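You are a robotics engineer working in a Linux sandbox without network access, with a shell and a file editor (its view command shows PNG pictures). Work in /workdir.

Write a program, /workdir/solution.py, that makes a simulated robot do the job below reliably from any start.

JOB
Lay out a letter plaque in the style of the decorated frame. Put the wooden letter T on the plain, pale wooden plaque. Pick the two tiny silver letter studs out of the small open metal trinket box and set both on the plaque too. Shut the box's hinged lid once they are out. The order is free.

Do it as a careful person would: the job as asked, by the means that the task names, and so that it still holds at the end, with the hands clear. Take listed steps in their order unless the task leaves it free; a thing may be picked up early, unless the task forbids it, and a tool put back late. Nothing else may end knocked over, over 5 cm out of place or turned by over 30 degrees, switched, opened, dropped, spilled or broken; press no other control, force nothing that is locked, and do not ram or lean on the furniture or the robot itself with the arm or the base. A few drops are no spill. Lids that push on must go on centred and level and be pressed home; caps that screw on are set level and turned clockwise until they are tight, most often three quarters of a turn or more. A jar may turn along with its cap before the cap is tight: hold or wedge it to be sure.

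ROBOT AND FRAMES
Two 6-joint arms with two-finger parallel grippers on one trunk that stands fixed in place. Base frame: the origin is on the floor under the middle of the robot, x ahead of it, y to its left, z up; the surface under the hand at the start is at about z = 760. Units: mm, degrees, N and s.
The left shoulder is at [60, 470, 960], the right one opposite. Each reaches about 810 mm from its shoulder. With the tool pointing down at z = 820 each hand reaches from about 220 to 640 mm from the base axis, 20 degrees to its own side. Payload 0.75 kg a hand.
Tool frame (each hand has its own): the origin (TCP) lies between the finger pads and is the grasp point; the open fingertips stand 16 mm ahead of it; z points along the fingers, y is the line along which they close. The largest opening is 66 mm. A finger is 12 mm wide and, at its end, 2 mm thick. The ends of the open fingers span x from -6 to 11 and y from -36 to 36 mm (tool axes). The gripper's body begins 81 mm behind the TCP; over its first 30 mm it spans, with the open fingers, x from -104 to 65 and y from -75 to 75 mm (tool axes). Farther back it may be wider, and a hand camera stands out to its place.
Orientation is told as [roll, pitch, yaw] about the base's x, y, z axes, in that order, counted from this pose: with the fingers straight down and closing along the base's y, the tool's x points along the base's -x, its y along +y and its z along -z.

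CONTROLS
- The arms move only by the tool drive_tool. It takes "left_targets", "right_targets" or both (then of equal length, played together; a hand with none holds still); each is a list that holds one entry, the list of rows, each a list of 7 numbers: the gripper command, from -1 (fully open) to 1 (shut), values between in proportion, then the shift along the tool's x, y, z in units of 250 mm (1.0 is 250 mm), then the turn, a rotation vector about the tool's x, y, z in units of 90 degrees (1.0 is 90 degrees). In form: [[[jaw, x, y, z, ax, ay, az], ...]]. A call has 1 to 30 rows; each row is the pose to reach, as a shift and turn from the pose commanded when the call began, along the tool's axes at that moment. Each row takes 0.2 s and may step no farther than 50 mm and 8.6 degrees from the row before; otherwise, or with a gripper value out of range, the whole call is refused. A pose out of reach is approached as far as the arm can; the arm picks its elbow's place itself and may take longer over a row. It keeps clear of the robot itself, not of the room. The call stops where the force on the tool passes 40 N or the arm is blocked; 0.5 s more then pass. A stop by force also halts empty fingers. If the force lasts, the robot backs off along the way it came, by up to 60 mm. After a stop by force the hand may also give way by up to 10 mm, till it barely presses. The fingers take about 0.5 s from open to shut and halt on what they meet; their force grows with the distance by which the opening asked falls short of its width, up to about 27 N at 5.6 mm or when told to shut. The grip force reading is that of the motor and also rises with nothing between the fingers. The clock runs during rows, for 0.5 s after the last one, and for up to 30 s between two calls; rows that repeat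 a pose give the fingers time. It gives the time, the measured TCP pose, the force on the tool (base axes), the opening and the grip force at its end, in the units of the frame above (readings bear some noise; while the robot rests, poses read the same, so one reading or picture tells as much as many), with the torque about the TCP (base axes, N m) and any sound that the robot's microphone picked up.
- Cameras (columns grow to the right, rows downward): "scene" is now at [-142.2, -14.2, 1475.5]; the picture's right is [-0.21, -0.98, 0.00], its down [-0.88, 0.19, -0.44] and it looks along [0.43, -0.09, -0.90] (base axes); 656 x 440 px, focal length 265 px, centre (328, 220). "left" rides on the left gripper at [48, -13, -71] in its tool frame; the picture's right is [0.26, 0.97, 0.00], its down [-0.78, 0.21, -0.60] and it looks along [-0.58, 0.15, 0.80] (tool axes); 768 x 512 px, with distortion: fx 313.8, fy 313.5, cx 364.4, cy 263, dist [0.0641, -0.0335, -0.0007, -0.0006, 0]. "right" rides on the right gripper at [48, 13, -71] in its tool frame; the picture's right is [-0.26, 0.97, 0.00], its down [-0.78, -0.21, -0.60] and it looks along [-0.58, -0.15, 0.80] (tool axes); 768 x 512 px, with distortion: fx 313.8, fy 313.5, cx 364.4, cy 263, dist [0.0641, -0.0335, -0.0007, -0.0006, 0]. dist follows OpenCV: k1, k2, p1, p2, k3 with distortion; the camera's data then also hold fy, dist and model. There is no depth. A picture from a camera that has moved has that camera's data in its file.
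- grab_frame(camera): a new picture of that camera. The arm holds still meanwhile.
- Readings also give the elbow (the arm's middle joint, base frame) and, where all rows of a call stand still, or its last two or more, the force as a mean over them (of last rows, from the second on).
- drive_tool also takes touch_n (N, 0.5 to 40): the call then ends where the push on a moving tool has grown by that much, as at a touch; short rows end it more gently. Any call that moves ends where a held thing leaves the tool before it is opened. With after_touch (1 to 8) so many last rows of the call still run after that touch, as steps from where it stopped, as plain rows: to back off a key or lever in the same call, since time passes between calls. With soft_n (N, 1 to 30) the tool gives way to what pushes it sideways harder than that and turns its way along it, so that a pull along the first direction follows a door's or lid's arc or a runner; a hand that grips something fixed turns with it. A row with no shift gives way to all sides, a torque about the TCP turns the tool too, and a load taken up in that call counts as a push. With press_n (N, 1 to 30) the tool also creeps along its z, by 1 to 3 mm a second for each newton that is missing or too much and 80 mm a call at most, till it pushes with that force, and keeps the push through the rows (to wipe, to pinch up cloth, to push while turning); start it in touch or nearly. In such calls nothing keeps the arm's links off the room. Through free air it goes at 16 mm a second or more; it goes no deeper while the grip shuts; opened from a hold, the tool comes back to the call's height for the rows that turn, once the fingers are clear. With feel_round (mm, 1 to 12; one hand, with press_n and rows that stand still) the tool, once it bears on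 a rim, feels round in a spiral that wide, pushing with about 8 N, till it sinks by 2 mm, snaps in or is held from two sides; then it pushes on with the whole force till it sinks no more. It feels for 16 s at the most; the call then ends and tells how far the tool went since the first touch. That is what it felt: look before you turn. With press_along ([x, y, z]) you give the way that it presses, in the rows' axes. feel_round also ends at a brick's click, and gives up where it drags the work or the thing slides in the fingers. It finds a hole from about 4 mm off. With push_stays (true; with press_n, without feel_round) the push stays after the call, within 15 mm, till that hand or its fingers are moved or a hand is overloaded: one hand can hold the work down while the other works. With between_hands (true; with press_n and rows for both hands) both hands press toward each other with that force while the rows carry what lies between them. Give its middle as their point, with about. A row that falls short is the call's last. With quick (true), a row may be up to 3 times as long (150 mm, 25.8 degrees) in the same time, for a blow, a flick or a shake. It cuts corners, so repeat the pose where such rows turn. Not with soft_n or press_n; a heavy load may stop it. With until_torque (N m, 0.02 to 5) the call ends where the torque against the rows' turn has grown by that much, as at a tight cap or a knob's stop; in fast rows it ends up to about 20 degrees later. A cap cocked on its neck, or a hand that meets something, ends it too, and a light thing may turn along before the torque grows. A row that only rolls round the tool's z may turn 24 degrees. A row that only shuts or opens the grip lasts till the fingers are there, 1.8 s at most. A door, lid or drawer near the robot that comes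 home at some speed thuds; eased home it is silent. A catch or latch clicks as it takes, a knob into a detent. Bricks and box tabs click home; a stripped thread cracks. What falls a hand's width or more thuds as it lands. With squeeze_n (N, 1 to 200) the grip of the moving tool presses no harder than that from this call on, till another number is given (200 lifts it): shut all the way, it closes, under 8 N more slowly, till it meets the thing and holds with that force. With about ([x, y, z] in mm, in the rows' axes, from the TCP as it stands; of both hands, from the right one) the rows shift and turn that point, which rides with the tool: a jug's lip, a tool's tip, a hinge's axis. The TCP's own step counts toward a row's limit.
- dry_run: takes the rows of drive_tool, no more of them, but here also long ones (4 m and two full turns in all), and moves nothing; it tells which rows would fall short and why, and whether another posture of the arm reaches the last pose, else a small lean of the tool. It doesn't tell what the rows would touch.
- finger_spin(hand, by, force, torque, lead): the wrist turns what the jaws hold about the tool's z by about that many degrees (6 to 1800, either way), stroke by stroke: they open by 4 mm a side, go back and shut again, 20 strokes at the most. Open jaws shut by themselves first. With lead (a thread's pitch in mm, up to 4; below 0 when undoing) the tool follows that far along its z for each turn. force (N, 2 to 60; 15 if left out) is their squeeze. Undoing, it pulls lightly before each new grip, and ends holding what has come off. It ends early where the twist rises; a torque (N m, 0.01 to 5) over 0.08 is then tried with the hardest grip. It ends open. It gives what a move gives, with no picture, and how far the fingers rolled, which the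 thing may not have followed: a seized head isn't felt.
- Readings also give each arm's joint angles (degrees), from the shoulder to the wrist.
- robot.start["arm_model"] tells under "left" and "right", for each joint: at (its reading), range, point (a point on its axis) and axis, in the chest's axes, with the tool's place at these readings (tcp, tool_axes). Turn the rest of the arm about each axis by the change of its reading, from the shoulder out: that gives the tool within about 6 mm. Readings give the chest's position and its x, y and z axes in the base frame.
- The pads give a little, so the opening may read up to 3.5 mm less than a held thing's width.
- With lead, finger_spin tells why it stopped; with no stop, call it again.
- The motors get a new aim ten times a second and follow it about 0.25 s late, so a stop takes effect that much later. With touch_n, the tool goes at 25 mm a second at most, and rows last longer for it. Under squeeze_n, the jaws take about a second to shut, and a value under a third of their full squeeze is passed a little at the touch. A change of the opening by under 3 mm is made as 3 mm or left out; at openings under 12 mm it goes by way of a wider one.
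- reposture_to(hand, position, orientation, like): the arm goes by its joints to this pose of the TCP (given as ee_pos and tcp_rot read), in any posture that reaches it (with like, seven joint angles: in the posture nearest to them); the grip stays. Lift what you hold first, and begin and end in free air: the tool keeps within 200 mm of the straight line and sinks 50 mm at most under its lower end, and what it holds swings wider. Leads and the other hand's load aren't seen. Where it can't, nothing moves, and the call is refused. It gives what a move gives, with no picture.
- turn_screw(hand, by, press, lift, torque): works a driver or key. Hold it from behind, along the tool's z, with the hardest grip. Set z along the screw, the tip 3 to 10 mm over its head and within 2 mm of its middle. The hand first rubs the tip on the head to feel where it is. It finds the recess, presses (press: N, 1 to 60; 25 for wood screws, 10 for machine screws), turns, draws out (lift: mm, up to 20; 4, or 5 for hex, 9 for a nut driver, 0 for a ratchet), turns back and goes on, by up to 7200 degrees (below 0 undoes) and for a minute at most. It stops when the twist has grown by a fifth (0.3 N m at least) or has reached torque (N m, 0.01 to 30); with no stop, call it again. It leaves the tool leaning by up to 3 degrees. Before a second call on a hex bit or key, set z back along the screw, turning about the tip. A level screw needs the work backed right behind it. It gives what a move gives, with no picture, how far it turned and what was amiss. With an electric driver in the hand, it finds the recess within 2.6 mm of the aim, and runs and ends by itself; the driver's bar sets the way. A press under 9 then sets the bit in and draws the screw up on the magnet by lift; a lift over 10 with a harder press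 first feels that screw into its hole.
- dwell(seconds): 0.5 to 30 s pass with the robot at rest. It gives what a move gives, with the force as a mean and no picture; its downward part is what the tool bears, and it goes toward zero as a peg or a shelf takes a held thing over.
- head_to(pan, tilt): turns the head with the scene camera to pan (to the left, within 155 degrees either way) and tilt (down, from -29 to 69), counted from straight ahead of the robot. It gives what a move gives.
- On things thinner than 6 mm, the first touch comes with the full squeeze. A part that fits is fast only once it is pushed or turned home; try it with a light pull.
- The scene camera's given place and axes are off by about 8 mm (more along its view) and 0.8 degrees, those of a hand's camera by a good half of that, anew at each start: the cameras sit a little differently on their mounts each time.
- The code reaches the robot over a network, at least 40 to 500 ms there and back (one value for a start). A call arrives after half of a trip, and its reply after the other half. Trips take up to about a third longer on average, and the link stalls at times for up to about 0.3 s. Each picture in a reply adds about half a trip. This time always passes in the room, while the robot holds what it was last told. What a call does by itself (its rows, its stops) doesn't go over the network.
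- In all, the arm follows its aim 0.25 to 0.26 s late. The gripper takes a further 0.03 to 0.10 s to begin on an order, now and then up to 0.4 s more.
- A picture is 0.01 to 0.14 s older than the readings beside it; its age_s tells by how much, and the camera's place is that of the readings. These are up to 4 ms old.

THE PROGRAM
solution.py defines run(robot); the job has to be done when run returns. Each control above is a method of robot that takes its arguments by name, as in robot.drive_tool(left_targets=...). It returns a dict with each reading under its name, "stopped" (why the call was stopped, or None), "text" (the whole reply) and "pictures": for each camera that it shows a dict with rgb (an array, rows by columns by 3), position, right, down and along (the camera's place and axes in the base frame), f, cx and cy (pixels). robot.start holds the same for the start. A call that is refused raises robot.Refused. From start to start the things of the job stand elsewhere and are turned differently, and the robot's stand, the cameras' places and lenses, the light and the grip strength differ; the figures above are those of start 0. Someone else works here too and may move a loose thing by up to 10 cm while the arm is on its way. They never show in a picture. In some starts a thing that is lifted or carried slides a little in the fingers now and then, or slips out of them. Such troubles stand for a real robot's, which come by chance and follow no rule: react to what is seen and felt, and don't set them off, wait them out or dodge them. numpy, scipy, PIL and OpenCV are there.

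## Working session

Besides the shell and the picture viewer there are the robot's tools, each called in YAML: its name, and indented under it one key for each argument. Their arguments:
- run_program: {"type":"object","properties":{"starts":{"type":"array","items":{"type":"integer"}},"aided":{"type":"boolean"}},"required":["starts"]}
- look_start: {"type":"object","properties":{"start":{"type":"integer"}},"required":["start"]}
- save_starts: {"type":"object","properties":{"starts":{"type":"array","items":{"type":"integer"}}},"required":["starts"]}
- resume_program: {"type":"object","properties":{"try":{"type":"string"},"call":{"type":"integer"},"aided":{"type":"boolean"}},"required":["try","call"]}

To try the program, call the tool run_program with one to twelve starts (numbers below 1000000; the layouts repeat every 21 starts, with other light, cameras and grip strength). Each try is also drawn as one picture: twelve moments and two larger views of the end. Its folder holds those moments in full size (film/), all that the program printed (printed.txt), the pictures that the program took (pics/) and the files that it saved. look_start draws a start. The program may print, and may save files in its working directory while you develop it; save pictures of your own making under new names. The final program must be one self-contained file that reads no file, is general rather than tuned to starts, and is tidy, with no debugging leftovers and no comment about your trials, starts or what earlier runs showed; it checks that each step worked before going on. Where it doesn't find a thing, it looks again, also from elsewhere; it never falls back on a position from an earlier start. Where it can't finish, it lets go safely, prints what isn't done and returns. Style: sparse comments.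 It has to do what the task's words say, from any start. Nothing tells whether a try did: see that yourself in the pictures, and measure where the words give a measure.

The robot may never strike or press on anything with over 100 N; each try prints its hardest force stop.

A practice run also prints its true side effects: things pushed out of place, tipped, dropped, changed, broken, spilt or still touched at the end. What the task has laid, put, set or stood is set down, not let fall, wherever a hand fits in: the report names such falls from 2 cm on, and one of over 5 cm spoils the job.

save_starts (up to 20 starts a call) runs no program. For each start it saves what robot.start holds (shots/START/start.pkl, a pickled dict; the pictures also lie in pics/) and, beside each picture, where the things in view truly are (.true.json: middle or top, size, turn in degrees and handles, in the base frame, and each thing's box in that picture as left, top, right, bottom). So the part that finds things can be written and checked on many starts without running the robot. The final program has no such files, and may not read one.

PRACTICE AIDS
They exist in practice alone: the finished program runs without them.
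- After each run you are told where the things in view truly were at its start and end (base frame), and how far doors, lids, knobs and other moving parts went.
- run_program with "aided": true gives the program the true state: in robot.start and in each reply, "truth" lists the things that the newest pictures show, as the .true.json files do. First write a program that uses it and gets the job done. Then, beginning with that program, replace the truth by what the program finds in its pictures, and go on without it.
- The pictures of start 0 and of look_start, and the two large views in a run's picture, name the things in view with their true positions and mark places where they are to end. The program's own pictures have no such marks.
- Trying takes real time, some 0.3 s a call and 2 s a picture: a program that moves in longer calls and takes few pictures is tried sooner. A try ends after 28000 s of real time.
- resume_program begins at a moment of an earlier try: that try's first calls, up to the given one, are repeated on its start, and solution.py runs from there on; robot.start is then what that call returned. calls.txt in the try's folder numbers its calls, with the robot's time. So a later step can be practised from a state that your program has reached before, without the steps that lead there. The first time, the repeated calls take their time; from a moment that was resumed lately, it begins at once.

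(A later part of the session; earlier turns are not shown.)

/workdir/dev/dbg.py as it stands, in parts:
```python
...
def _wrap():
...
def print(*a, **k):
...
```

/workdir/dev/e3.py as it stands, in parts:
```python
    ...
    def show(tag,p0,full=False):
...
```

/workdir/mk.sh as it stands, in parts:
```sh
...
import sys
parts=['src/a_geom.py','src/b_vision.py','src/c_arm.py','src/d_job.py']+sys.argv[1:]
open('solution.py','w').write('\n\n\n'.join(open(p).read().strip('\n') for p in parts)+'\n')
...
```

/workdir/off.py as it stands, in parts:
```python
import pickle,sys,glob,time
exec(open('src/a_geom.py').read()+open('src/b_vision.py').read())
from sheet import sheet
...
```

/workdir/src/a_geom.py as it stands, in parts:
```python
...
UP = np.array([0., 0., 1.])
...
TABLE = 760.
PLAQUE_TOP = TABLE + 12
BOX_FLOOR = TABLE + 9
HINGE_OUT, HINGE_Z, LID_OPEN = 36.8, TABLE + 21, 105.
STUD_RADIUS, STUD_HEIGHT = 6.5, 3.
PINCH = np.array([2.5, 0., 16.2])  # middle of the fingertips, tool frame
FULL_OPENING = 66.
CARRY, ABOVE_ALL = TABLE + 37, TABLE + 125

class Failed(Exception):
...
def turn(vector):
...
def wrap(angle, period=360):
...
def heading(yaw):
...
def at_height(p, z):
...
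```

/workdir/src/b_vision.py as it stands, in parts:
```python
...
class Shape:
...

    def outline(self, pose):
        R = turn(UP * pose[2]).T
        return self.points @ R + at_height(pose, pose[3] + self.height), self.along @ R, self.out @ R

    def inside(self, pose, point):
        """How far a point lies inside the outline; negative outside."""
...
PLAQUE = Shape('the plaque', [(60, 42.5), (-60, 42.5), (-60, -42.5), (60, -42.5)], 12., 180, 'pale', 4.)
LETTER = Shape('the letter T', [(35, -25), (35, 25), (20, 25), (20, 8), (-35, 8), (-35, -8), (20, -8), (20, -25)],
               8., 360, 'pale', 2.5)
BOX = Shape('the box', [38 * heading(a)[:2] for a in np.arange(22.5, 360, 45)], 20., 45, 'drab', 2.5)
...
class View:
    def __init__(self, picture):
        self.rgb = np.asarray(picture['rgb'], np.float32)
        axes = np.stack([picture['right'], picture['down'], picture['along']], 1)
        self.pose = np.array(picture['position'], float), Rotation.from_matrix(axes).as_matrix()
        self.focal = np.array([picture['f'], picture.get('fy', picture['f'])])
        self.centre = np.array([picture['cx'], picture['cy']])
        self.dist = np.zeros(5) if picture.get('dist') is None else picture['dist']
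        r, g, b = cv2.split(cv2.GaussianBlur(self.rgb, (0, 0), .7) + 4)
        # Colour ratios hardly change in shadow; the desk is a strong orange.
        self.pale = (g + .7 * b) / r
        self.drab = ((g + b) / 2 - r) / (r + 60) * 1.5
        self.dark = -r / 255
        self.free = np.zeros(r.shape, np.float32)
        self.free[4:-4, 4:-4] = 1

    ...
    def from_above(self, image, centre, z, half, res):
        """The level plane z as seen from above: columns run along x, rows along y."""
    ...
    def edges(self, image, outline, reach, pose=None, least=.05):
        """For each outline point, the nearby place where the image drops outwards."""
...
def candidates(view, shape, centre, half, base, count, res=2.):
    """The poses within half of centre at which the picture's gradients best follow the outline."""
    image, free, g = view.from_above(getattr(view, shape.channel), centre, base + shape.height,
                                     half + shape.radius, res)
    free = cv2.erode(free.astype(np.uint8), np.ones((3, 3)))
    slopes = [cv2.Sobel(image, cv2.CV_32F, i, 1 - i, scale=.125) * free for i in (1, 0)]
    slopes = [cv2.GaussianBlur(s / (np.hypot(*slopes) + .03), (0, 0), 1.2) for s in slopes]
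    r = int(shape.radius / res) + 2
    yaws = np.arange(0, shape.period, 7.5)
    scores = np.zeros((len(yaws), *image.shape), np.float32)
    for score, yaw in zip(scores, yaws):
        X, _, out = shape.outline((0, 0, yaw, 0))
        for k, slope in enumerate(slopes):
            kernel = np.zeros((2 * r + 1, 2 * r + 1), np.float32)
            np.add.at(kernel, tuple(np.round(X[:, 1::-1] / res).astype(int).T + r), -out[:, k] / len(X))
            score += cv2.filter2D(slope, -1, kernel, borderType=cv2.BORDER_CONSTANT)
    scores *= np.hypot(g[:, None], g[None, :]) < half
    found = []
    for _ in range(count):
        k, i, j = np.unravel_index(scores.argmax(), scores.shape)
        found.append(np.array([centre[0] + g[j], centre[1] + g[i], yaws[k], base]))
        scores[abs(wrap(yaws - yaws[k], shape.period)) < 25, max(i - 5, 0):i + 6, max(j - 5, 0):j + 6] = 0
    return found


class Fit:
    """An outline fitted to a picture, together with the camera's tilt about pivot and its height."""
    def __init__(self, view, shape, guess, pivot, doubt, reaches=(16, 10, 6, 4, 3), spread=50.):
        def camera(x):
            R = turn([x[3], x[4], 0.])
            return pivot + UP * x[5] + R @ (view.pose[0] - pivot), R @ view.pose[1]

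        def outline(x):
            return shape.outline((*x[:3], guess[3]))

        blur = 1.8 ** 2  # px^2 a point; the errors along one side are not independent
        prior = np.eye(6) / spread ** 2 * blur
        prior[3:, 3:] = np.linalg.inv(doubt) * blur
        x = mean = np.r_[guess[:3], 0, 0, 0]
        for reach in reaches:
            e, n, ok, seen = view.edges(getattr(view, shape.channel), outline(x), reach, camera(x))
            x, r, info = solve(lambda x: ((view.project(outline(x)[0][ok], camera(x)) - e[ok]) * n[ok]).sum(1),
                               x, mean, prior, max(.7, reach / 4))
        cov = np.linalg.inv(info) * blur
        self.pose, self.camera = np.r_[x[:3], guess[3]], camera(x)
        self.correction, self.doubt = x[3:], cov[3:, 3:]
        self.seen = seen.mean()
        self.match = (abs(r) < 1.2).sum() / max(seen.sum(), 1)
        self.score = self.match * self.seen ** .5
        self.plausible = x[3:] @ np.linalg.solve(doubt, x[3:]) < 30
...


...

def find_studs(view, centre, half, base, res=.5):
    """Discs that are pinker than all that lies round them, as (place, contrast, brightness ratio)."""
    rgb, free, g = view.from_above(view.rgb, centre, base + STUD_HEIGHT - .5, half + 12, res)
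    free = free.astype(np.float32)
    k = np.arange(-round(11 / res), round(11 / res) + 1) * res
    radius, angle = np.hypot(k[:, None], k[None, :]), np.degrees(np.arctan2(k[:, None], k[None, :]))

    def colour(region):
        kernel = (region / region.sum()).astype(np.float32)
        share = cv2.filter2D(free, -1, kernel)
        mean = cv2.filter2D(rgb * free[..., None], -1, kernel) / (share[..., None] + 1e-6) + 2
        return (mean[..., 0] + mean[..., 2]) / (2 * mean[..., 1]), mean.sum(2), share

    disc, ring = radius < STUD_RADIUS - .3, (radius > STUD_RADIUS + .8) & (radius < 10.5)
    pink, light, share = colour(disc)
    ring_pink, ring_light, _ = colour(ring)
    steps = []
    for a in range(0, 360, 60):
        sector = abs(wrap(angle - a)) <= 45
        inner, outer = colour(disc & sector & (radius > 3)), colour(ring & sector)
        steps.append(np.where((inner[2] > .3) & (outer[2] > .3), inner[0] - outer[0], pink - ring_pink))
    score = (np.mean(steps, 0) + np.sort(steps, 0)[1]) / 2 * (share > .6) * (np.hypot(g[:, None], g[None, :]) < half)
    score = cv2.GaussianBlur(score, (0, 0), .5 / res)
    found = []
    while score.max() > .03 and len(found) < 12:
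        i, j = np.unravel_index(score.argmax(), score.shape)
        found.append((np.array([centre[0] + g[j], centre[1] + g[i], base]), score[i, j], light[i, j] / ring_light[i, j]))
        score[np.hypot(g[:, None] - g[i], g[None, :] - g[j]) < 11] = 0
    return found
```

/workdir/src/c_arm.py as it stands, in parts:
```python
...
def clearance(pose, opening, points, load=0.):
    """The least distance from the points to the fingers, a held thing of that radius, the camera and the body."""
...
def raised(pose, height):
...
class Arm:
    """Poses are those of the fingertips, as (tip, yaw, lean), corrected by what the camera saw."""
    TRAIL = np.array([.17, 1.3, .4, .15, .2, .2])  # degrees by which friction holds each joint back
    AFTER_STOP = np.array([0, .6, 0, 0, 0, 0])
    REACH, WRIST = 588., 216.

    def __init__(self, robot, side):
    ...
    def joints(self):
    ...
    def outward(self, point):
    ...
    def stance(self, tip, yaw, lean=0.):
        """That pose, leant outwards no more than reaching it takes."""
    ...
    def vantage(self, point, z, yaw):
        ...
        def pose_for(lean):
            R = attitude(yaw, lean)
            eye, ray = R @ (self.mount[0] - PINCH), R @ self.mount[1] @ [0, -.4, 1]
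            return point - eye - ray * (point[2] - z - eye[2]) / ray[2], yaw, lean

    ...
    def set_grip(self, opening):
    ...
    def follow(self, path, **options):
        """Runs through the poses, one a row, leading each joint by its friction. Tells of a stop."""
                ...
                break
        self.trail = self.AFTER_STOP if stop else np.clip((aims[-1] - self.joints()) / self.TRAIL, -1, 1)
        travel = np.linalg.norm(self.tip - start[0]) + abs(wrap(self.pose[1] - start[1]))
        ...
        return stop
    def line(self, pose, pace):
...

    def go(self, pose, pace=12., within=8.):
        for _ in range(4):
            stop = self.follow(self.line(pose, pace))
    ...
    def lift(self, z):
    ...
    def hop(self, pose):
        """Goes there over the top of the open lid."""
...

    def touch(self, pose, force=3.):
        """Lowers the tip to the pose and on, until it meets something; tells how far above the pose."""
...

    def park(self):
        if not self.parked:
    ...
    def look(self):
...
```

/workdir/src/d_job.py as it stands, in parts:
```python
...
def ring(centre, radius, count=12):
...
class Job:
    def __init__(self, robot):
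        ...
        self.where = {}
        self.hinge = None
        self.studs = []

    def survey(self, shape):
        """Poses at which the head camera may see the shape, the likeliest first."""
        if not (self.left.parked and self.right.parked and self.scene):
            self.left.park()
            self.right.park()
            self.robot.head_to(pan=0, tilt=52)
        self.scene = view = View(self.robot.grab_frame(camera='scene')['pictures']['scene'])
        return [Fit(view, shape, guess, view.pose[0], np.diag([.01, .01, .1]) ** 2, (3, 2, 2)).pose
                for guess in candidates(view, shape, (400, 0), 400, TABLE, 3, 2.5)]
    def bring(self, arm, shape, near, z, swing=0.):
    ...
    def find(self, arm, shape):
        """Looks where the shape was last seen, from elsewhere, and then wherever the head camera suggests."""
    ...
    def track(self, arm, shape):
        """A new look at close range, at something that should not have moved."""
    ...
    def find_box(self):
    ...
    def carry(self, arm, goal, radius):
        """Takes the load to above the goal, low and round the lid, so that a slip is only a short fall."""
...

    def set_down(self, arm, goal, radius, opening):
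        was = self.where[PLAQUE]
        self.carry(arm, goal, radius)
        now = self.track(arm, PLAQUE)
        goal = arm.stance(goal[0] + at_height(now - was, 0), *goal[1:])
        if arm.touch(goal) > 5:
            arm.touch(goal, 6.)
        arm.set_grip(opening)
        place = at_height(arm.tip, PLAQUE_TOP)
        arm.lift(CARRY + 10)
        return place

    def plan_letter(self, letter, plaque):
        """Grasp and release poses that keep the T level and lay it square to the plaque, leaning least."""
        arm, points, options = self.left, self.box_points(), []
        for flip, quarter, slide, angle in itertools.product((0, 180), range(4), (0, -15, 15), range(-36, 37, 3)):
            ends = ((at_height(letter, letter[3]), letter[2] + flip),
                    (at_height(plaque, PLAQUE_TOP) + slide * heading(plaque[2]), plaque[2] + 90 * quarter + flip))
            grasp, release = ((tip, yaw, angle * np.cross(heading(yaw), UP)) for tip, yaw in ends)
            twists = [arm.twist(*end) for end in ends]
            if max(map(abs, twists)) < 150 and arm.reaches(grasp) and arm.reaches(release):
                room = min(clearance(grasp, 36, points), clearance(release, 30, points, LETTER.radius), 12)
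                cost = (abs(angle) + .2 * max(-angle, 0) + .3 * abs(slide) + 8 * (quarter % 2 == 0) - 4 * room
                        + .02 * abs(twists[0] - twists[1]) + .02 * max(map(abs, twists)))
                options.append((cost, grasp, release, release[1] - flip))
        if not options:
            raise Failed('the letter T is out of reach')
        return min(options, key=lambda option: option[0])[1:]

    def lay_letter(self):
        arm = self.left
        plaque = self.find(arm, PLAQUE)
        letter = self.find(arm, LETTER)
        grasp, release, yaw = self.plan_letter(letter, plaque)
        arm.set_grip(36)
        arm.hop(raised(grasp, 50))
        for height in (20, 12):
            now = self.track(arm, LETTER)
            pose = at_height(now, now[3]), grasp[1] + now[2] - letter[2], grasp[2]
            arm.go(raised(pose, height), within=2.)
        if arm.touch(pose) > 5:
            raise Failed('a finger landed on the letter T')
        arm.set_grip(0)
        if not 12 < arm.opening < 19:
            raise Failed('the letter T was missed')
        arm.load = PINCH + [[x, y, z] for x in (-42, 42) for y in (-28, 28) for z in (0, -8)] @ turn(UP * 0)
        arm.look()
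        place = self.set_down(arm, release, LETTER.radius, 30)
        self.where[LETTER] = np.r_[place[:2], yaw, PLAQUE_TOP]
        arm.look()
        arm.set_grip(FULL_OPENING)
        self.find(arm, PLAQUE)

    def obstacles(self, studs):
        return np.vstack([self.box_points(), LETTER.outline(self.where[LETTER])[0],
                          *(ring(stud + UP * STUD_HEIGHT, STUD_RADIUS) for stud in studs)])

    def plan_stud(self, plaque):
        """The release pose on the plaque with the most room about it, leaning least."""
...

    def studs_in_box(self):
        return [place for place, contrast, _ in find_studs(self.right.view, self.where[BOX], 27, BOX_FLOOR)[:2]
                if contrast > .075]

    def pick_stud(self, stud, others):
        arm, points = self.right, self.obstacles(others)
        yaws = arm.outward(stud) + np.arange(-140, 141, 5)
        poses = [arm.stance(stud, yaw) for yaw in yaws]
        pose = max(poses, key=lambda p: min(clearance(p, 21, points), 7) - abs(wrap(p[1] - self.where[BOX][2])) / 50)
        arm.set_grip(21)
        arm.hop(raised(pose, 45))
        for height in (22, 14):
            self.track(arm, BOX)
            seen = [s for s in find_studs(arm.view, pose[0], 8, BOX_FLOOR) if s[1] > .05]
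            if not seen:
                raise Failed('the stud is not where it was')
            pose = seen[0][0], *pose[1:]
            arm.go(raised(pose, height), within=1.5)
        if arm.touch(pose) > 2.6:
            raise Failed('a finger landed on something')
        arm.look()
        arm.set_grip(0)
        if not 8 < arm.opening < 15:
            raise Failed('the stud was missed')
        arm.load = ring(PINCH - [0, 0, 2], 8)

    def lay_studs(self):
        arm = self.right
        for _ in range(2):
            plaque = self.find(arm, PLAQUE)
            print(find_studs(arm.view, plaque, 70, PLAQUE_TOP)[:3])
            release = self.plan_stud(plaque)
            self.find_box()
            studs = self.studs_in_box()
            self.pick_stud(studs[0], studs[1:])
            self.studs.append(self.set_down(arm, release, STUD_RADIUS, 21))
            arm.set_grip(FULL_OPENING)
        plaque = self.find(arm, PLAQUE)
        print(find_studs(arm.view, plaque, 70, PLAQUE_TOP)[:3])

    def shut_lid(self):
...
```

View /workdir/v/s.png

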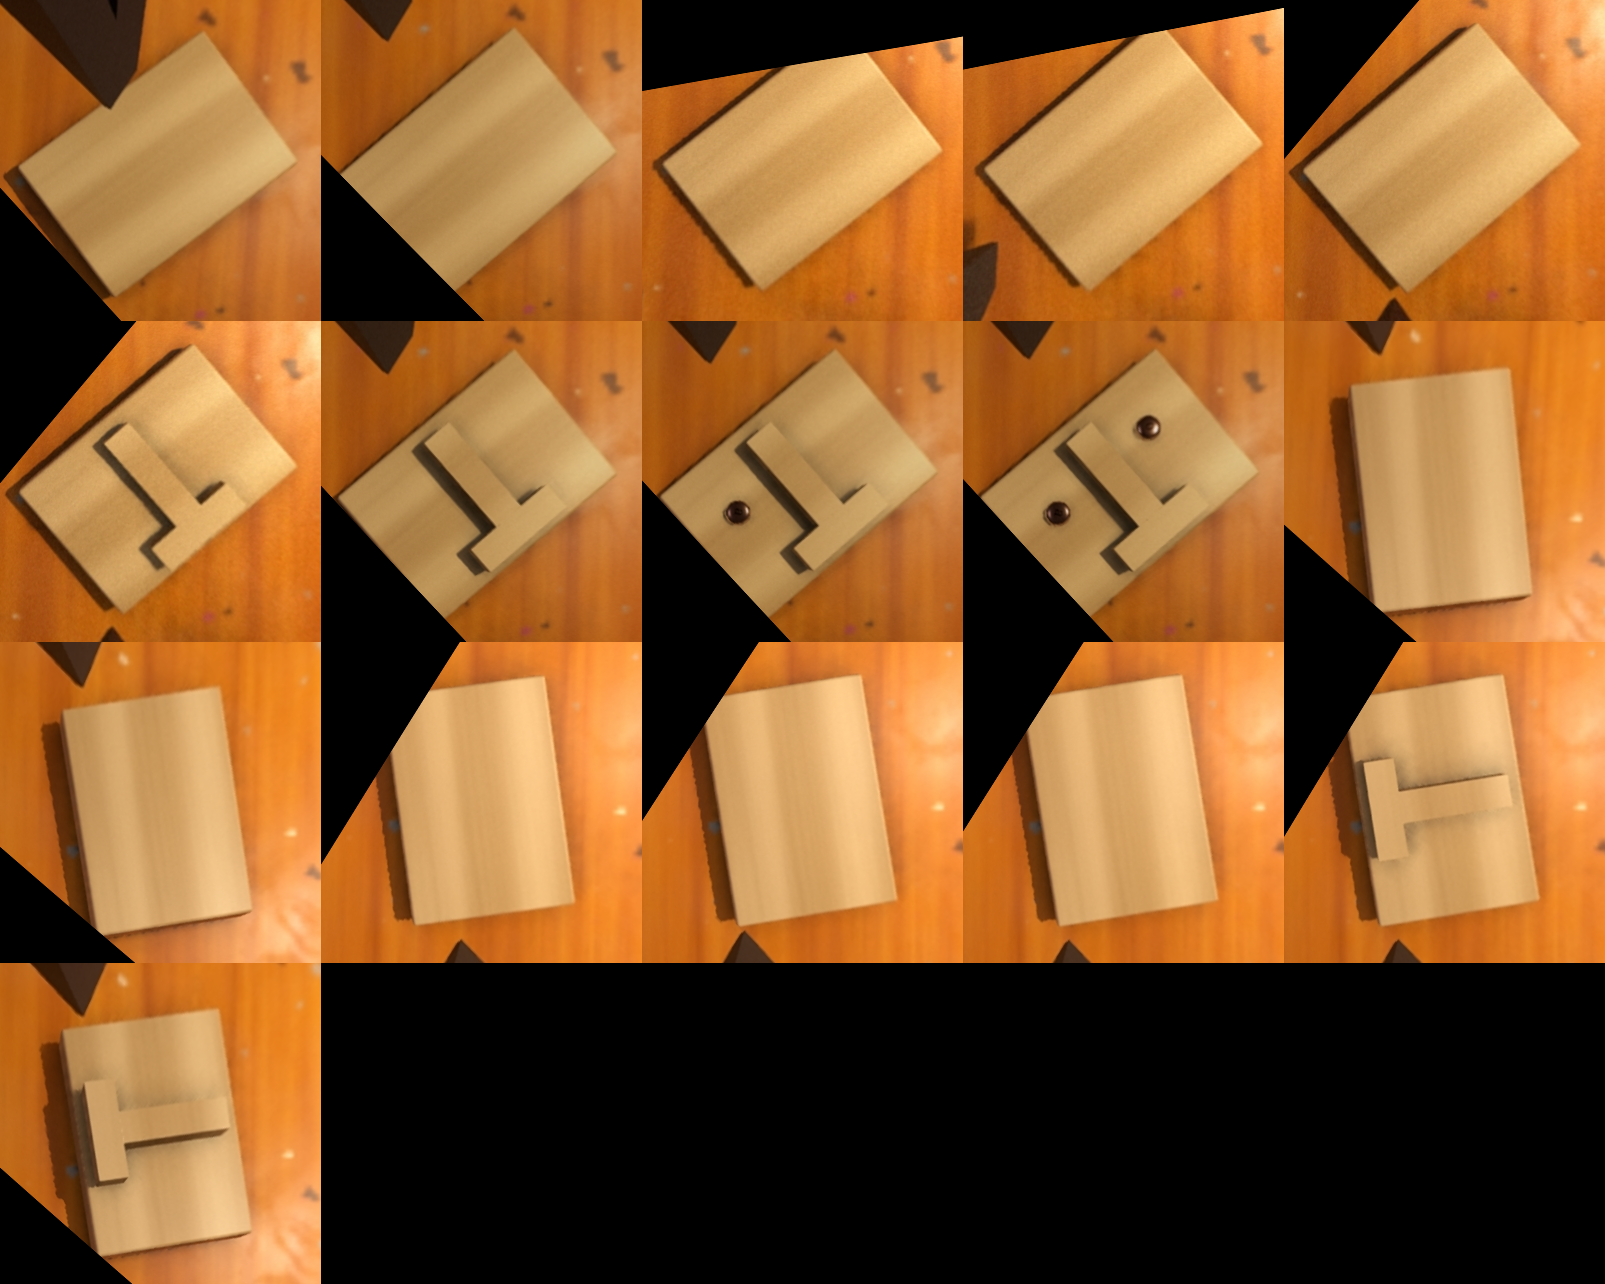

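```bash
cd /workdir && python - <<'E'
s=open('src/c_arm.py').read()
i=s.index("    def touch("); j=s.index("    def park(")
s=s[:i]+'''    def touch(self, pose):
        """Lowers the tip to the pose in short steps until it stalls; tells how far above the pose."""
        owed = 0.
        while True:
            tip = self.tip
            above = tip[2] - pose[0][2]
            step = np.clip(.4 * above, 2.5, 9)
            there = at_height(pose[0] if above > 3 and not owed else tip, tip[2] - step), *pose[1:]
            if self.follow(self.line(there, 5.)):
                raise Failed('the hand was blocked')
            sunk = tip[2] - self.tip[2]
            owed = owed + step - sunk if sunk < .5 * step else 0.
            if above < -16 or sunk < .8 and owed > (3.5 if above < 3 else 8):
                return above - sunk

'''+s[j:]
s=s.replace("self.AFTER_STOP if stop else np.clip((aims[-1] - self.joints()) / self.TRAIL, -1, 1)","self.AT_REST if stop else trail").replace("AFTER_STOP","AT_REST").replace("[.17, 1.3, .4, .15, .2, .2]","[.15, 1.2, .35, .1, .15, .15]")
s=s.replace("[0, -.4, 1]","[0, -.3, 1]")
s=s.replace("def go(self, pose, pace=12., within=8.):\n        for _ in range(4):","def go(self, pose, pace=12., within=9.):\n        for _ in range(3):")
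open('src/c_arm.py','w').write(s)

s=open('src/b_vision.py').read()
s=s.replace('''    def outline(self, pose):''','''    def image(self, view, base):
        """Colour sets a thing off from the desk; on the plaque only its shading does."""
        return getattr(view, self.channel) if base == TABLE else view.light

    def outline(self, pose):''')
s=s.replace("getattr(view, shape.channel), centre, base + shape.height,\n                                     half + shape.radius, res)","shape.image(view, base), centre, base + shape.height, half + shape.radius, res)")
s=s.replace("view.edges(getattr(view, shape.channel), outline(x)","view.edges(shape.image(view, guess[3]), outline(x)")
s=s.replace("        self.dark = -r / 255\n","        self.dark = -r / 255\n        self.light = 1.5 * np.log(r + g + b + 20)\n")
i=s.index("def find_studs")
s=s[:i]+'''def find_studs(view, centre, half, base, res=.5):
    """Discs that stand out from all that lies round them, as (place, contrast), the clearest first."""
    rgb, free, g = view.from_above(view.rgb, centre, base + STUD_HEIGHT - .5, half + 12, res)
    free = free.astype(np.float32)
    k = np.arange(-round(11 / res), round(11 / res) + 1) * res
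    radius, angle = np.hypot(k[:, None], k[None, :]), np.degrees(np.arctan2(k[:, None], k[None, :]))

    def cue(region):
        kernel = (region / region.sum()).astype(np.float32)
        share = cv2.filter2D(free, -1, kernel)
        red, green, blue = cv2.split(abs(cv2.filter2D(rgb * free[..., None], -1, kernel)) / (share[..., None] + 1e-3) + 2)
        # The studs mirror the room: pinker than the box, darker than wood.
        return (red + blue) / (2 * green) if base == BOX_FLOOR else -.2 * np.log(red + green + blue), share

    disc, round_it = radius < STUD_RADIUS - .3, (radius > STUD_RADIUS + .8) & (radius < 10.5)
    whole, share = cue(disc)
    whole_step, steps = whole - cue(round_it)[0], []
    for a in range(0, 360, 60):
        sector = abs(wrap(angle - a)) <= 45
        inner, outer = cue(disc & sector & (radius > 3)), cue(round_it & sector)
        steps.append(np.where((inner[1] > .3) & (outer[1] > .3), inner[0] - outer[0], whole_step))
    score = (np.mean(steps, 0) + np.sort(steps, 0)[1]) / 2 * (share > .6) * (np.hypot(g[:, None], g[None, :]) < half)
    score = cv2.GaussianBlur(score, (0, 0), .5 / res)
    found = []
    while score.max() > .03 and len(found) < 12:
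        i, j = np.unravel_index(score.argmax(), score.shape)
        found.append((np.array([centre[0] + g[j], centre[1] + g[i], base]), score[i, j]))
        score[np.hypot(g[:, None] - g[i], g[None, :] - g[j]) < 11] = 0
    return found
'''
open('src/b_vision.py','w').write(s)

s=open('src/d_job.py').read()
s=s.replace('''        self.hinge = None
        self.studs = []
''','''        self.studs = []
        self.last_held = None
''')
s=s.replace('''        if not (self.left.parked and self.right.parked and self.scene):
            self.left.park()
            self.right.park()
            self.robot.head_to(pan=0, tilt=52)
        self.scene = view = View(''','''        self.left.park()
        self.right.park()
        self.robot.head_to(pan=0, tilt=52)
        view = View(''')
i=s.index("    def set_down("); j=s.index("    def plan_letter(")
s=s[:i]+'''    def set_down(self, arm, goal, radius, opening):
        """Carries the load to a pose on the plaque, which may be moved meanwhile, and lets go there."""
        was = self.where[PLAQUE]

        def moved():
            now = self.where[PLAQUE]
            angle = wrap(now[2] - was[2], 180)
            R = turn(UP * angle)
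            return arm.stance(at_height(now, 0) + R @ (goal[0] - at_height(was, 0)), goal[1] + angle, R @ goal[2])

        try:
            self.carry(arm, goal, radius)
            try:
                self.track(arm, PLAQUE)
            except Failed:
                self.find(arm, PLAQUE)
                arm.hop(raised(moved(), 30))
            arm.touch(moved())
        finally:
            self.last_held = arm.tip
        arm.set_grip(opening)
        arm.lift(CARRY + 10)
        arm.set_grip(FULL_OPENING)

    def inspect(self, arm):
        """The plaque's pose, and the T's if it lies on it."""
        plaque = self.find(arm, PLAQUE)
        fits = [Fit(arm.view, LETTER, guess, arm.view.pose[0], STEADY, (5, 3, 3))
                for guess in candidates(arm.view, LETTER, plaque, 85, PLAQUE_TOP, 4, 1.5)]
        best = max(fits, key=lambda fit: fit.score)
        if best.score > .62 and PLAQUE.inside(plaque, best.pose) > -20:
            self.where[LETTER] = best.pose
            return plaque, best.pose
        return plaque, None

'''+s[j:]
s=s.replace("np.diag([.01, .01, .1]) ** 2","STEADY")
i=s.index("    def lay_letter("); j=s.index("    def obstacles(")
s=s[:i]+'''    def lay_letter(self):
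        arm = self.left
        plaque, letter = self.inspect(arm)
        if letter is None:
            self.where[LETTER][3] = TABLE
            letter = self.find(arm, LETTER)
        elif min(PLAQUE.inside(plaque, point) for point in LETTER.outline(letter)[0]) > 0:
            return True
        grasp, release = self.plan_letter(letter, plaque)
        arm.set_grip(36)
        arm.hop(raised(grasp, 55))
        for height in (28, 18):
            now = self.track(arm, LETTER)
            pose = at_height(now, now[3]), grasp[1] + now[2] - letter[2], grasp[2]
            arm.go(raised(pose, height))
        if arm.touch(pose) > 5:
            raise Failed('a finger landed on the letter T')
        arm.set_grip(0)
        if not 12 < arm.opening < 19:
            raise Failed('the letter T was missed')
        arm.load = PINCH + list(itertools.product((-42, 42), (-28, 28), (0, -8)))
        try:
            self.set_down(arm, release, LETTER.radius, 30)
        finally:
            self.where[LETTER] = np.r_[self.last_held[:2], letter[2:]]

'''+s[j:]
s=s.replace("options.append((cost, grasp, release, release[1] - flip))","options.append((cost, grasp, release))")
i=s.index("    def studs_in_box(")
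s=s[:i]+'''    def studs_in_box(self):
        box = self.find_box()
        return [place for place, contrast in find_studs(self.right.view, box, 27, BOX_FLOOR)[:2] if contrast > .075]

    def pick_stud(self, stud, others):
        arm, points = self.right, self.obstacles(others)
        poses = [arm.stance(stud, yaw) for yaw in arm.outward(stud) + np.arange(-140, 141, 5)]
        pose = max(poses, key=lambda p: min(clearance(p, 21, points), 7) - abs(wrap(p[1] - self.where[BOX][2])) / 50)
        arm.set_grip(21)
        arm.hop(raised(pose, 48))
        for height in (26, 16):
            if stud[2] == BOX_FLOOR:
                self.track(arm, BOX)
            else:
                arm.look()
            seen = find_studs(arm.view, pose[0], 9, stud[2])
            if not seen or seen[0][1] < .05:
                raise Failed('the stud is not where it was')
            pose = seen[0][0], *pose[1:]
            arm.go(raised(pose, height))
        if arm.touch(pose) > 5:
            raise Failed('a finger landed beside the stud')
        arm.look()
        arm.set_grip(0)
        if not 8 < arm.opening < 15:
            raise Failed('the stud was missed')
        arm.load = ring(PINCH - [0, 0, 2], 8)

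    def lay_stud(self):
        arm = self.right
        plaque, letter = self.inspect(arm)
        seen = [place for place, contrast in find_studs(arm.view, plaque, 75, PLAQUE_TOP)
                if contrast > .1 and PLAQUE.inside(plaque, place) > 0]
        self.studs = [s for s in seen if PLAQUE.inside(plaque, s) > 7 and LETTER.inside(self.where[LETTER], s) < -6]
        if len(self.studs) >= 2:
            return True
        release = self.plan_stud(plaque)
        studs = self.studs_in_box()
        if not studs:
            raise Failed('a stud was not found')
        self.pick_stud(studs[0], studs[1:])
        self.set_down(arm, release, STUD_RADIUS, 21)

    def shut_lid(self):
        arm, box = self.right, self.find_box()
        back = heading(box[2])

        def behind(angle, off):
            """The pose that far off the lid's outside, near its free edge."""
            cos, sin = heading(angle)[:2]
            return arm.stance(at_height(box, HINGE_Z) + back * (HINGE_OUT - 58 * cos + off * sin)
                              + UP * (58 * sin + off * cos), box[2])

        arm.set_grip(0)
        arm.hop(behind(LID_OPEN, 24))
        arm.go(behind(LID_OPEN, 12), 4.)
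        arm.follow([behind(angle, 8) for angle in np.arange(LID_OPEN, 12, -3.5)])
        arm.touch(behind(0, 4))
        arm.lift(ABOVE_ALL)
        arm.set_grip(FULL_OPENING)
        self.bring(arm, BOX, box, ABOVE_ALL)
        arm.look()
        return True

    def let_go(self):
        """Sets down what is still held and raises the hands."""
        for arm in (self.left, self.right):
            if arm.load is not None:
                tip, yaw, lean = arm.pose
                arm.touch(arm.stance(at_height(tip, PLAQUE_TOP), yaw, lean))
            if arm.grip == 0:
                arm.set_grip(24)
            arm.lift(ABOVE_ALL)
            arm.set_grip(FULL_OPENING)

    def achieve(self, step, tries):
        """A step looks first and tells whether its goal holds; if not, it works towards it once."""
        for _ in range(tries):
            try:
                if step():
                    return True
            except (Failed, self.robot.Refused) as why:
                print('Trying again:', why)
                self.let_go()
        return False


def run(robot):
    job = Job(robot)
    for shape in (LETTER, BOX):
        job.where[shape] = job.survey(shape)[0]
    job.find_box()
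    print(job.achieve(job.lay_letter, 6), job.achieve(job.lay_stud, 9), job.achieve(job.shut_lid, 4))
    job.right.park()
'''
open('src/d_job.py','w').write(s)
s=open('src/a_geom.py').read()
s=s.replace("CARRY, ABOVE","STEADY = np.diag([.01, .01, .1]) ** 2  # the doubt about a camera that a fit is not to move\nCARRY, ABOVE")
open('src/a_geom.py','w').write(s)
s=open('dev/dbg.py').read()
s=s.replace("_wrap()\n_run","""_wrap()
_fs = find_studs
def find_studs(view, centre, half, base, **k):
    r = _fs(view, centre, half, base, **k); print(' studs', base, [(p[:2], round(float(c), 3)) for p, c in r[:4]]); return r
_fl = find_lid
def find_lid(*a):
    r = _fl(*a); print(' lid', r); return r
_run""")
open('dev/dbg.py','w').write(s)
E
./mk.sh dev/dbg.py
```

```text
(no output)
```

run_program:
  starts: [12,15,2,16]
  aided: true

```text
start 12: the program crashed; ended at 210 s after 109 calls; force stops 3, the hardest at 40 N; side effects: none; picture: runs/010_start12/film.png
truly, at the start (base frame, mm): wooden letter T middle [491.0, 198.0, 764.0], turned 162.0 degrees; wooden plaque middle [349.0, 147.0, 766.0], turned 99.0 degrees; letter stud middle [436.0, -86.0, 771.0], turned -90.0 degrees; letter stud middle [428.0, -111.0, 771.0], turned -90.0 degrees; trinket box lid middle [459.0, -55.0, 816.0], turned to 105.0 degrees (shut 0.0, open 105.0); chipboard scrap middle [601.0, 289.0, 761.0], turned -105.0 degrees; middle desk drawer middle [431.0, 50.0, 653.0], slid to 0.0 (shut 0.0, open 320.0); trinket box middle [440.0, -100.0, 770.0], turned -90.0 degrees; ink pad middle [590.0, 380.0, 768.0], turned -90.0 degrees; pink craft mat middle [658.0, 50.0, 761.0], turned -103.0 degrees; hole press lever middle [566.0, -360.0, 895.0], turned to -0.0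 degrees (shut 0.0, open 30.0); chipboard scrap middle [666.0, 303.0, 761.0], turned -40.0 degrees; chipboard scrap middle [540.0, -151.0, 761.0], turned -65.0 degrees; chipboard scrap middle [532.0, -280.0, 761.0], turned -20.0 degrees; sequin pot lid middle [693.0, 2.0, 778.0], turned -90.0 degrees; rubber stamp middle [550.0, 490.0, 774.0], turned -90.0 degrees
truly, at the end (base frame, mm): wooden letter T middle [349.0, 145.0, 776.0], turned 99.0 degrees; wooden plaque middle [349.0, 147.0, 766.0], turned 99.0 degrees; letter stud middle [365.0, 116.0, 774.0], turned -109.0 degrees; letter stud middle [432.0, -111.0, 771.0], turned -91.0 degrees; trinket box lid middle [463.0, -55.0, 816.0], turned to 105.0 degrees (shut 0.0, open 105.0); middle desk drawer middle [431.0, 50.0, 653.0], slid to 0.0 (shut 0.0, open 320.0); trinket box middle [444.0, -100.0, 770.0], turned -91.0 degrees; chipboard scrap middle [601.0, 289.0, 761.0], turned -105.0 degrees; pink craft mat middle [658.0, 50.0, 761.0], turned -103.0 degrees; chipboard scrap middle [540.0, -151.0, 761.0], turned -65.0 degrees; ink pad middle [590.0, 380.0, 768.0], turned -90.0 degrees; sequin pot lid middle [693.0, 2.0, 778.0], turned -90.0 degrees; sequin pot middle [693.0, 2.0, 769.0], turned -90.0 degrees; chipboard scrap middle [666.0, 303.0, 761.0], turned -40.0 degrees; rubber stamp middle [550.0, 490.0, 774.0], turned -90.0 degrees; steel ruler middle [722.0, -3.0, 763.0], turned -103.0 degrees
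truly, parts that move: trinket box lid turns from 0 (shut) to 105 (open) degrees: 105 at the start, 105 to 105 on the way, 105 at the end; middle desk drawer slides from 0 (shut) to 320 (open) mm: 0 at the start, 0 to 0 on the way, 0 at the end; hole press lever turns from 0 (shut) to 30 (open) degrees: -0 at the start, -0 to -0 on the way, -0 at the end; hole press pin slides from 0 (shut) to 22 (open) mm: -0 at the start, -0 to -0 on the way, -0 at the end; left desk drawer slides from 0 (shut) to 320 (open) mm: 0 at the start, 0 to 0 on the way, 0 at the end; right desk drawer slides from 0 (shut) to 320 (open) mm: 0 at the start, 0 to 0 on the way, 0 at the end; embosser bed slides from 0 (shut) to 120 (open) mm: 0 at the start, 0 to 0 on the way, 0 at the end; roller yoke slides from 0 (shut) to 3 (open) mm: -0 at the start, -0 to -0 on the way, -0 at the end
Trying again: the letter T is not where it was
Trying again: stopped in row 3 (right hand): the force on the tool passed its limit at 40 N (the readings are from after the stop); the commanded pose
Trying again: the hand was blocked
Traceback (most recent call last):
  File "solution.py", line 882, in achieve
    if step():
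       ~~~~^^
  File "solution.py", line 844, in lay_stud
Traceback (most recent call last):
  File "solution.py", line 882, in achieve
    if step():
       ~~~~^^
  File "solution.py", line 844, in lay_stud
    self.set_down(arm, release, STUD_RADIUS, 21)
    ~~~~~~~~~~~~~^^^^^^^^^^^^^^^^^^^^^^^^^^^^^^^
  File "solution.py", line 719, in set_down
    arm.touch(moved())
    ~~~~~~~~~^^^^^^^^^
  File "solution.py", line 924, in touch
    r = t0(self, pose, *a, **k)
  File "solution.py", line 549, in touch
    raise Failed('the hand was blocked')
<run_path>.Failed: the hand was blocked

During handling of the above exception, another exception occurred:

Traceback (most recent call last):
  File "solution.py", line 947, in run
    _run(robot)
    ~~~~^^^^^^^
  File "solution.py", line 895, in run
    print(job.achieve(job.lay_letter, 6), job.achieve(job.lay_stud, 9), job.achieve(job.shut_lid, 4))
                                          ~~~~~~~~~~~^^^^^^^^^^^^^^^^^
  File "solution.py", line 886, in achieve
    self.let_go()
    ~~~~~~~~~~~^^
  File "solution.py", line 875, in let_go
    arm.lift(ABOVE_ALL)
    ~~~~~~~~^^^^^^^^^^^
  File "solution.py", line 531, in lift
    self.go(self.stance(at_height(tip, z), yaw, lean))
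    ~~~~~~~^^^^^^^^^^^^^^^^^^^^^^^^^^^^^^^^^^^^^^^^^^^
  File "solution.py", line 524, in go
    raise Failed(stop)
<run_path>.Failed: stopped in row 4 (right hand): the force on the tool passed its limit at 40 N (the readings are from after the stop); the commanded pose is now the measured one

start 15: the program ran to its end; ended at 263 s after 157 calls; force stops 0; side effects: none; picture: runs/010_start15/film.png
truly, at the start (base frame, mm): wooden letter T middle [378.0, 199.0, 764.0], turned -63.0 degrees; wooden plaque middle [294.0, -77.0, 766.0], turned 116.0 degrees; letter stud middle [386.0, -186.0, 771.0], turned -90.0 degrees; letter stud middle [378.0, -211.0, 771.0], turned -90.0 degrees; trinket box lid middle [409.0, -155.0, 816.0], turned to 105.0 degrees (shut 0.0, open 105.0); hole press lever middle [516.0, -460.0, 895.0], turned to -0.0 degrees (shut 0.0, open 30.0); hole press pin middle [565.0, -460.0, 830.0], slid to -0.0 (shut 0.0, open 22.0); chipboard scrap middle [482.0, -379.0, 761.0], turned -20.0 degrees; hole press middle [553.0, -460.0, 810.0], turned -90.0 degrees; self-adhesive rose middle [570.0, -330.0, 766.0], turned -16.0 degrees; chipboard scrap middle [490.0, -251.0, 761.0], turned -65.0 degrees; waxed backing card middle [580.0, -307.0, 760.0], turned -98.0 degrees; self-adhesive rose middle [590.0, -285.0, 766.0], turned -53.0 degrees; trinket box middle [390.0, -200.0, 770.0], turned -90.0 degrees; chipboard scrap middle [681.0, -364.0, 761.0], turned -130.0 degrees; pencil box lid middle [727.0, -248.0, 806.0], turned to -0.0 degrees (shut 0.0, open 100.0)
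truly, at the end (base frame, mm): wooden letter T middle [285.0, -58.0, 776.0], turned -64.0 degrees; wooden plaque middle [289.0, -69.0, 766.0], turned 115.0 degrees; letter stud middle [312.0, -94.0, 774.0], turned -118.0 degrees; letter stud middle [282.0, -96.0, 774.0], turned -103.0 degrees; trinket box lid middle [398.0, -199.0, 783.0], turned to -0.0 degrees (shut 0.0, open 105.0); hole press lever middle [516.0, -460.0, 895.0], turned to -0.0 degrees (shut 0.0, open 30.0); chipboard scrap middle [482.0, -379.0, 761.0], turned -20.0 degrees; rubber stamp middle [500.0, 390.0, 774.0], turned -90.0 degrees; hole press pin middle [565.0, -460.0, 830.0], slid to -0.0 (shut 0.0, open 22.0); trinket box middle [398.0, -199.0, 770.0], turned -91.0 degrees; hole press middle [553.0, -460.0, 810.0], turned -90.0 degrees; rubber stamp middle [555.0, 390.0, 774.0], turned -85.0 degrees; chipboard scrap middle [490.0, -251.0, 761.0], turned -65.0 degrees; ink pad middle [540.0, 280.0, 768.0], turned -90.0 degrees; self-adhesive rose middle [570.0, -330.0, 766.0], turned -16.0 degrees; sanding block middle [510.0, 650.0, 775.0], turned 0.0 degrees
truly, parts that move: trinket box lid turns from 0 (shut) to 105 (open) degrees: 105 at the start, -0 to 105 on the way, -0 at the end; hole press lever turns from 0 (shut) to 30 (open) degrees: -0 at the start, -0 to -0 on the way, -0 at the end; hole press pin slides from 0 (shut) to 22 (open) mm: -0 at the start, -0 to -0 on the way, -0 at the end; pencil box lid turns from 0 (shut) to 100 (open) degrees: -0 at the start, -0 to -0 on the way, -0 at the end; left desk drawer slides from 0 (shut) to 320 (open) mm: 0 at the start, 0 to 0 on the way, 0 at the end; middle desk drawer slides from 0 (shut) to 320 (open) mm: 0 at the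 start, 0 to 0 on the way, 0 at the end; embosser crank turns from 0 (shut) to 720 (open) degrees: 0 at the start, 0 to 0 on the way, 0 at the end
True True True

start 2: the program ran to its end; ended at 275 s after 156 calls; force stops 0; side effects: none; picture: runs/010_start2/film.png
truly, at the start (base frame, mm): wooden letter T middle [451.0, 180.0, 764.0], turned 6.0 degrees; wooden plaque middle [481.0, 24.0, 766.0], turned 55.0 degrees; letter stud middle [486.0, -186.0, 771.0], turned -90.0 degrees; letter stud middle [478.0, -211.0, 771.0], turned -90.0 degrees; trinket box lid middle [509.0, -155.0, 816.0], turned to 105.0 degrees (shut 0.0, open 105.0); trinket box middle [490.0, -200.0, 770.0], turned -90.0 degrees; hole press lever middle [616.0, -460.0, 895.0], turned to -0.0 degrees (shut 0.0, open 30.0); chipboard scrap middle [590.0, -251.0, 761.0], turned -65.0 degrees; chipboard scrap middle [582.0, -380.0, 761.0], turned -20.0 degrees; middle desk drawer middle [481.0, -50.0, 653.0], slid to 0.0 (shut 0.0, open 320.0); chipboard scrap middle [651.0, 189.0, 761.0], turned -105.0 degrees; self-adhesive rose middle [670.0, -330.0, 766.0], turned -16.0 degrees; hole press pin middle [665.0, -460.0, 830.0], slid to -0.0 (shut 0.0, open 22.0); ink pad middle [640.0, 280.0, 768.0], turned -90.0 degrees; waxed backing card middle [680.0, -308.0, 760.0], turned -98.0 degrees; self-adhesive rose middle [690.0, -285.0, 766.0], turned -53.0 degrees
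truly, at the end (base frame, mm): wooden letter T middle [487.0, 23.0, 776.0], turned 55.0 degrees; wooden plaque middle [483.0, 26.0, 766.0], turned 55.0 degrees; letter stud middle [479.0, -8.0, 774.0], turned -118.0 degrees; letter stud middle [450.0, -3.0, 774.0], turned -81.0 degrees; trinket box lid middle [500.0, -199.0, 783.0], turned to -0.0 degrees (shut 0.0, open 105.0); hole press lever middle [616.0, -460.0, 895.0], turned to -0.0 degrees (shut 0.0, open 30.0); rubber stamp middle [600.0, 390.0, 774.0], turned -90.0 degrees; chipboard scrap middle [582.0, -380.0, 761.0], turned -20.0 degrees; trinket box middle [500.0, -199.0, 770.0], turned -90.0 degrees; hole press pin middle [665.0, -460.0, 830.0], slid to -0.0 (shut 0.0, open 22.0); left desk drawer middle [482.0, 500.0, 653.0], slid to 0.0 (shut 0.0, open 320.0); chipboard scrap middle [590.0, -251.0, 761.0], turned -65.0 degrees; rubber stamp middle [655.0, 390.0, 774.0], turned -85.0 degrees; ink pad middle [640.0, 280.0, 768.0], turned -90.0 degrees; hole press middle [652.0, -460.0, 810.0], turned -90.0 degrees; embosser crank middle [593.0, -740.0, 872.0], turned to 0.0 degrees (shut 0.0, open 720.0)
truly, parts that move: trinket box lid turns from 0 (shut) to 105 (open) degrees: 105 at the start, -0 to 105 on the way, -0 at the end; hole press lever turns from 0 (shut) to 30 (open) degrees: -0 at the start, -0 to -0 on the way, -0 at the end; middle desk drawer slides from 0 (shut) to 320 (open) mm: 0 at the start, 0 to 0 on the way, 0 at the end; hole press pin slides from 0 (shut) to 22 (open) mm: -0 at the start, -0 to -0 on the way, -0 at the end; left desk drawer slides from 0 (shut) to 320 (open) mm: 0 at the start, 0 to 0 on the way, 0 at the end; right desk drawer slides from 0 (shut)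 to 320 (open) mm: 0 at the start, 0 to 0 on the way, 0 at the end; embosser crank turns from 0 (shut) to 720 (open) degrees: 0 at the start, 0 to 0 on the way, 0 at the end
True True True

start 16: the program ran to its end; ended at 315 s after 172 calls; force stops 0; side effects: none; picture: runs/010_start16/film.png
truly, at the start (base frame, mm): wooden letter T middle [449.0, 250.0, 764.0], turned -37.0 degrees; wooden plaque middle [406.0, 15.0, 766.0], turned 166.0 degrees; letter stud middle [436.0, -86.0, 771.0], turned -90.0 degrees; letter stud middle [428.0, -111.0, 771.0], turned -90.0 degrees; trinket box lid middle [459.0, -55.0, 816.0], turned to 105.0 degrees (shut 0.0, open 105.0); trinket box middle [440.0, -100.0, 770.0], turned -90.0 degrees; chipboard scrap middle [540.0, -151.0, 761.0], turned -65.0 degrees; chipboard scrap middle [532.0, -280.0, 761.0], turned -20.0 degrees; hole press lever middle [566.0, -360.0, 895.0], turned to -0.0 degrees (shut 0.0, open 30.0); self-adhesive rose middle [620.0, -230.0, 766.0], turned -16.0 degrees; waxed backing card middle [630.0, -208.0, 760.0], turned -98.0 degrees; self-adhesive rose middle [640.0, -185.0, 766.0], turned -53.0 degrees; middle desk drawer middle [431.0, 50.0, 653.0], slid to 0.0 (shut 0.0, open 320.0); chipboard scrap middle [601.0, 289.0, 761.0], turned -105.0 degrees; pink craft mat middle [658.0, 50.0, 761.0], turned -103.0 degrees; hole press middle [602.0, -360.0, 810.0], turned -90.0 degrees
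truly, at the end (base frame, mm): wooden letter T middle [407.0, 16.0, 776.0], turned -13.0 degrees; wooden plaque middle [405.0, 16.0, 766.0], turned 166.0 degrees; letter stud middle [369.0, 20.0, 774.0], turned -111.0 degrees; letter stud middle [355.0, 2.0, 774.0], turned -77.0 degrees; trinket box lid middle [448.0, -101.0, 783.0], turned to -0.0 degrees (shut 0.0, open 105.0); hole press lever middle [566.0, -360.0, 895.0], turned to -0.0 degrees (shut 0.0, open 30.0); embosser crank middle [543.0, -640.0, 872.0], turned to 0.0 degrees (shut 0.0, open 720.0); rubber stamp middle [550.0, 490.0, 774.0], turned -90.0 degrees; hole press pin middle [615.0, -360.0, 830.0], slid to -0.0 (shut 0.0, open 22.0); chipboard scrap middle [532.0, -280.0, 761.0], turned -20.0 degrees; ink pad middle [590.0, 380.0, 768.0], turned -90.0 degrees; hole press middle [602.0, -360.0, 810.0], turned -90.0 degrees; right desk drawer middle [431.0, -500.0, 653.0], slid to 0.0 (shut 0.0, open 320.0); rubber stamp middle [605.0, 490.0, 774.0], turned -85.0 degrees; embosser bed middle [625.0, -578.0, 798.0], slid to 0.0 (shut 0.0, open 120.0); chipboard scrap middle [601.0, 289.0, 761.0], turned -105.0 degrees
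truly, parts that move: trinket box lid turns from 0 (shut) to 105 (open) degrees: 105 at the start, -0 to 105 on the way, -0 at the end; hole press lever turns from 0 (shut) to 30 (open) degrees: -0 at the start, -0 to -0 on the way, -0 at the end; middle desk drawer slides from 0 (shut) to 320 (open) mm: 0 at the start, 0 to 0 on the way, 0 at the end; embosser crank turns from 0 (shut) to 720 (open) degrees: 0 at the start, 0 to 0 on the way, 0 at the end; right desk drawer slides from 0 (shut) to 320 (open) mm: 0 at the start, 0 to 0 on the way, 0 at the end; embosser bed slides from 0 (shut) to 120 (open) mm: 0 at the start, 0 to 0 on the way, 0 at the end; roller yoke slides from 0 (shut) to 3 (open) mm: -0 at the start, -0 to -0 on the way, -0 at the end; left desk drawer slides from 0 (shut) to 320 (open) mm: 0 at the start, 0 to 0 on the way, 0 at the end
True True True
```

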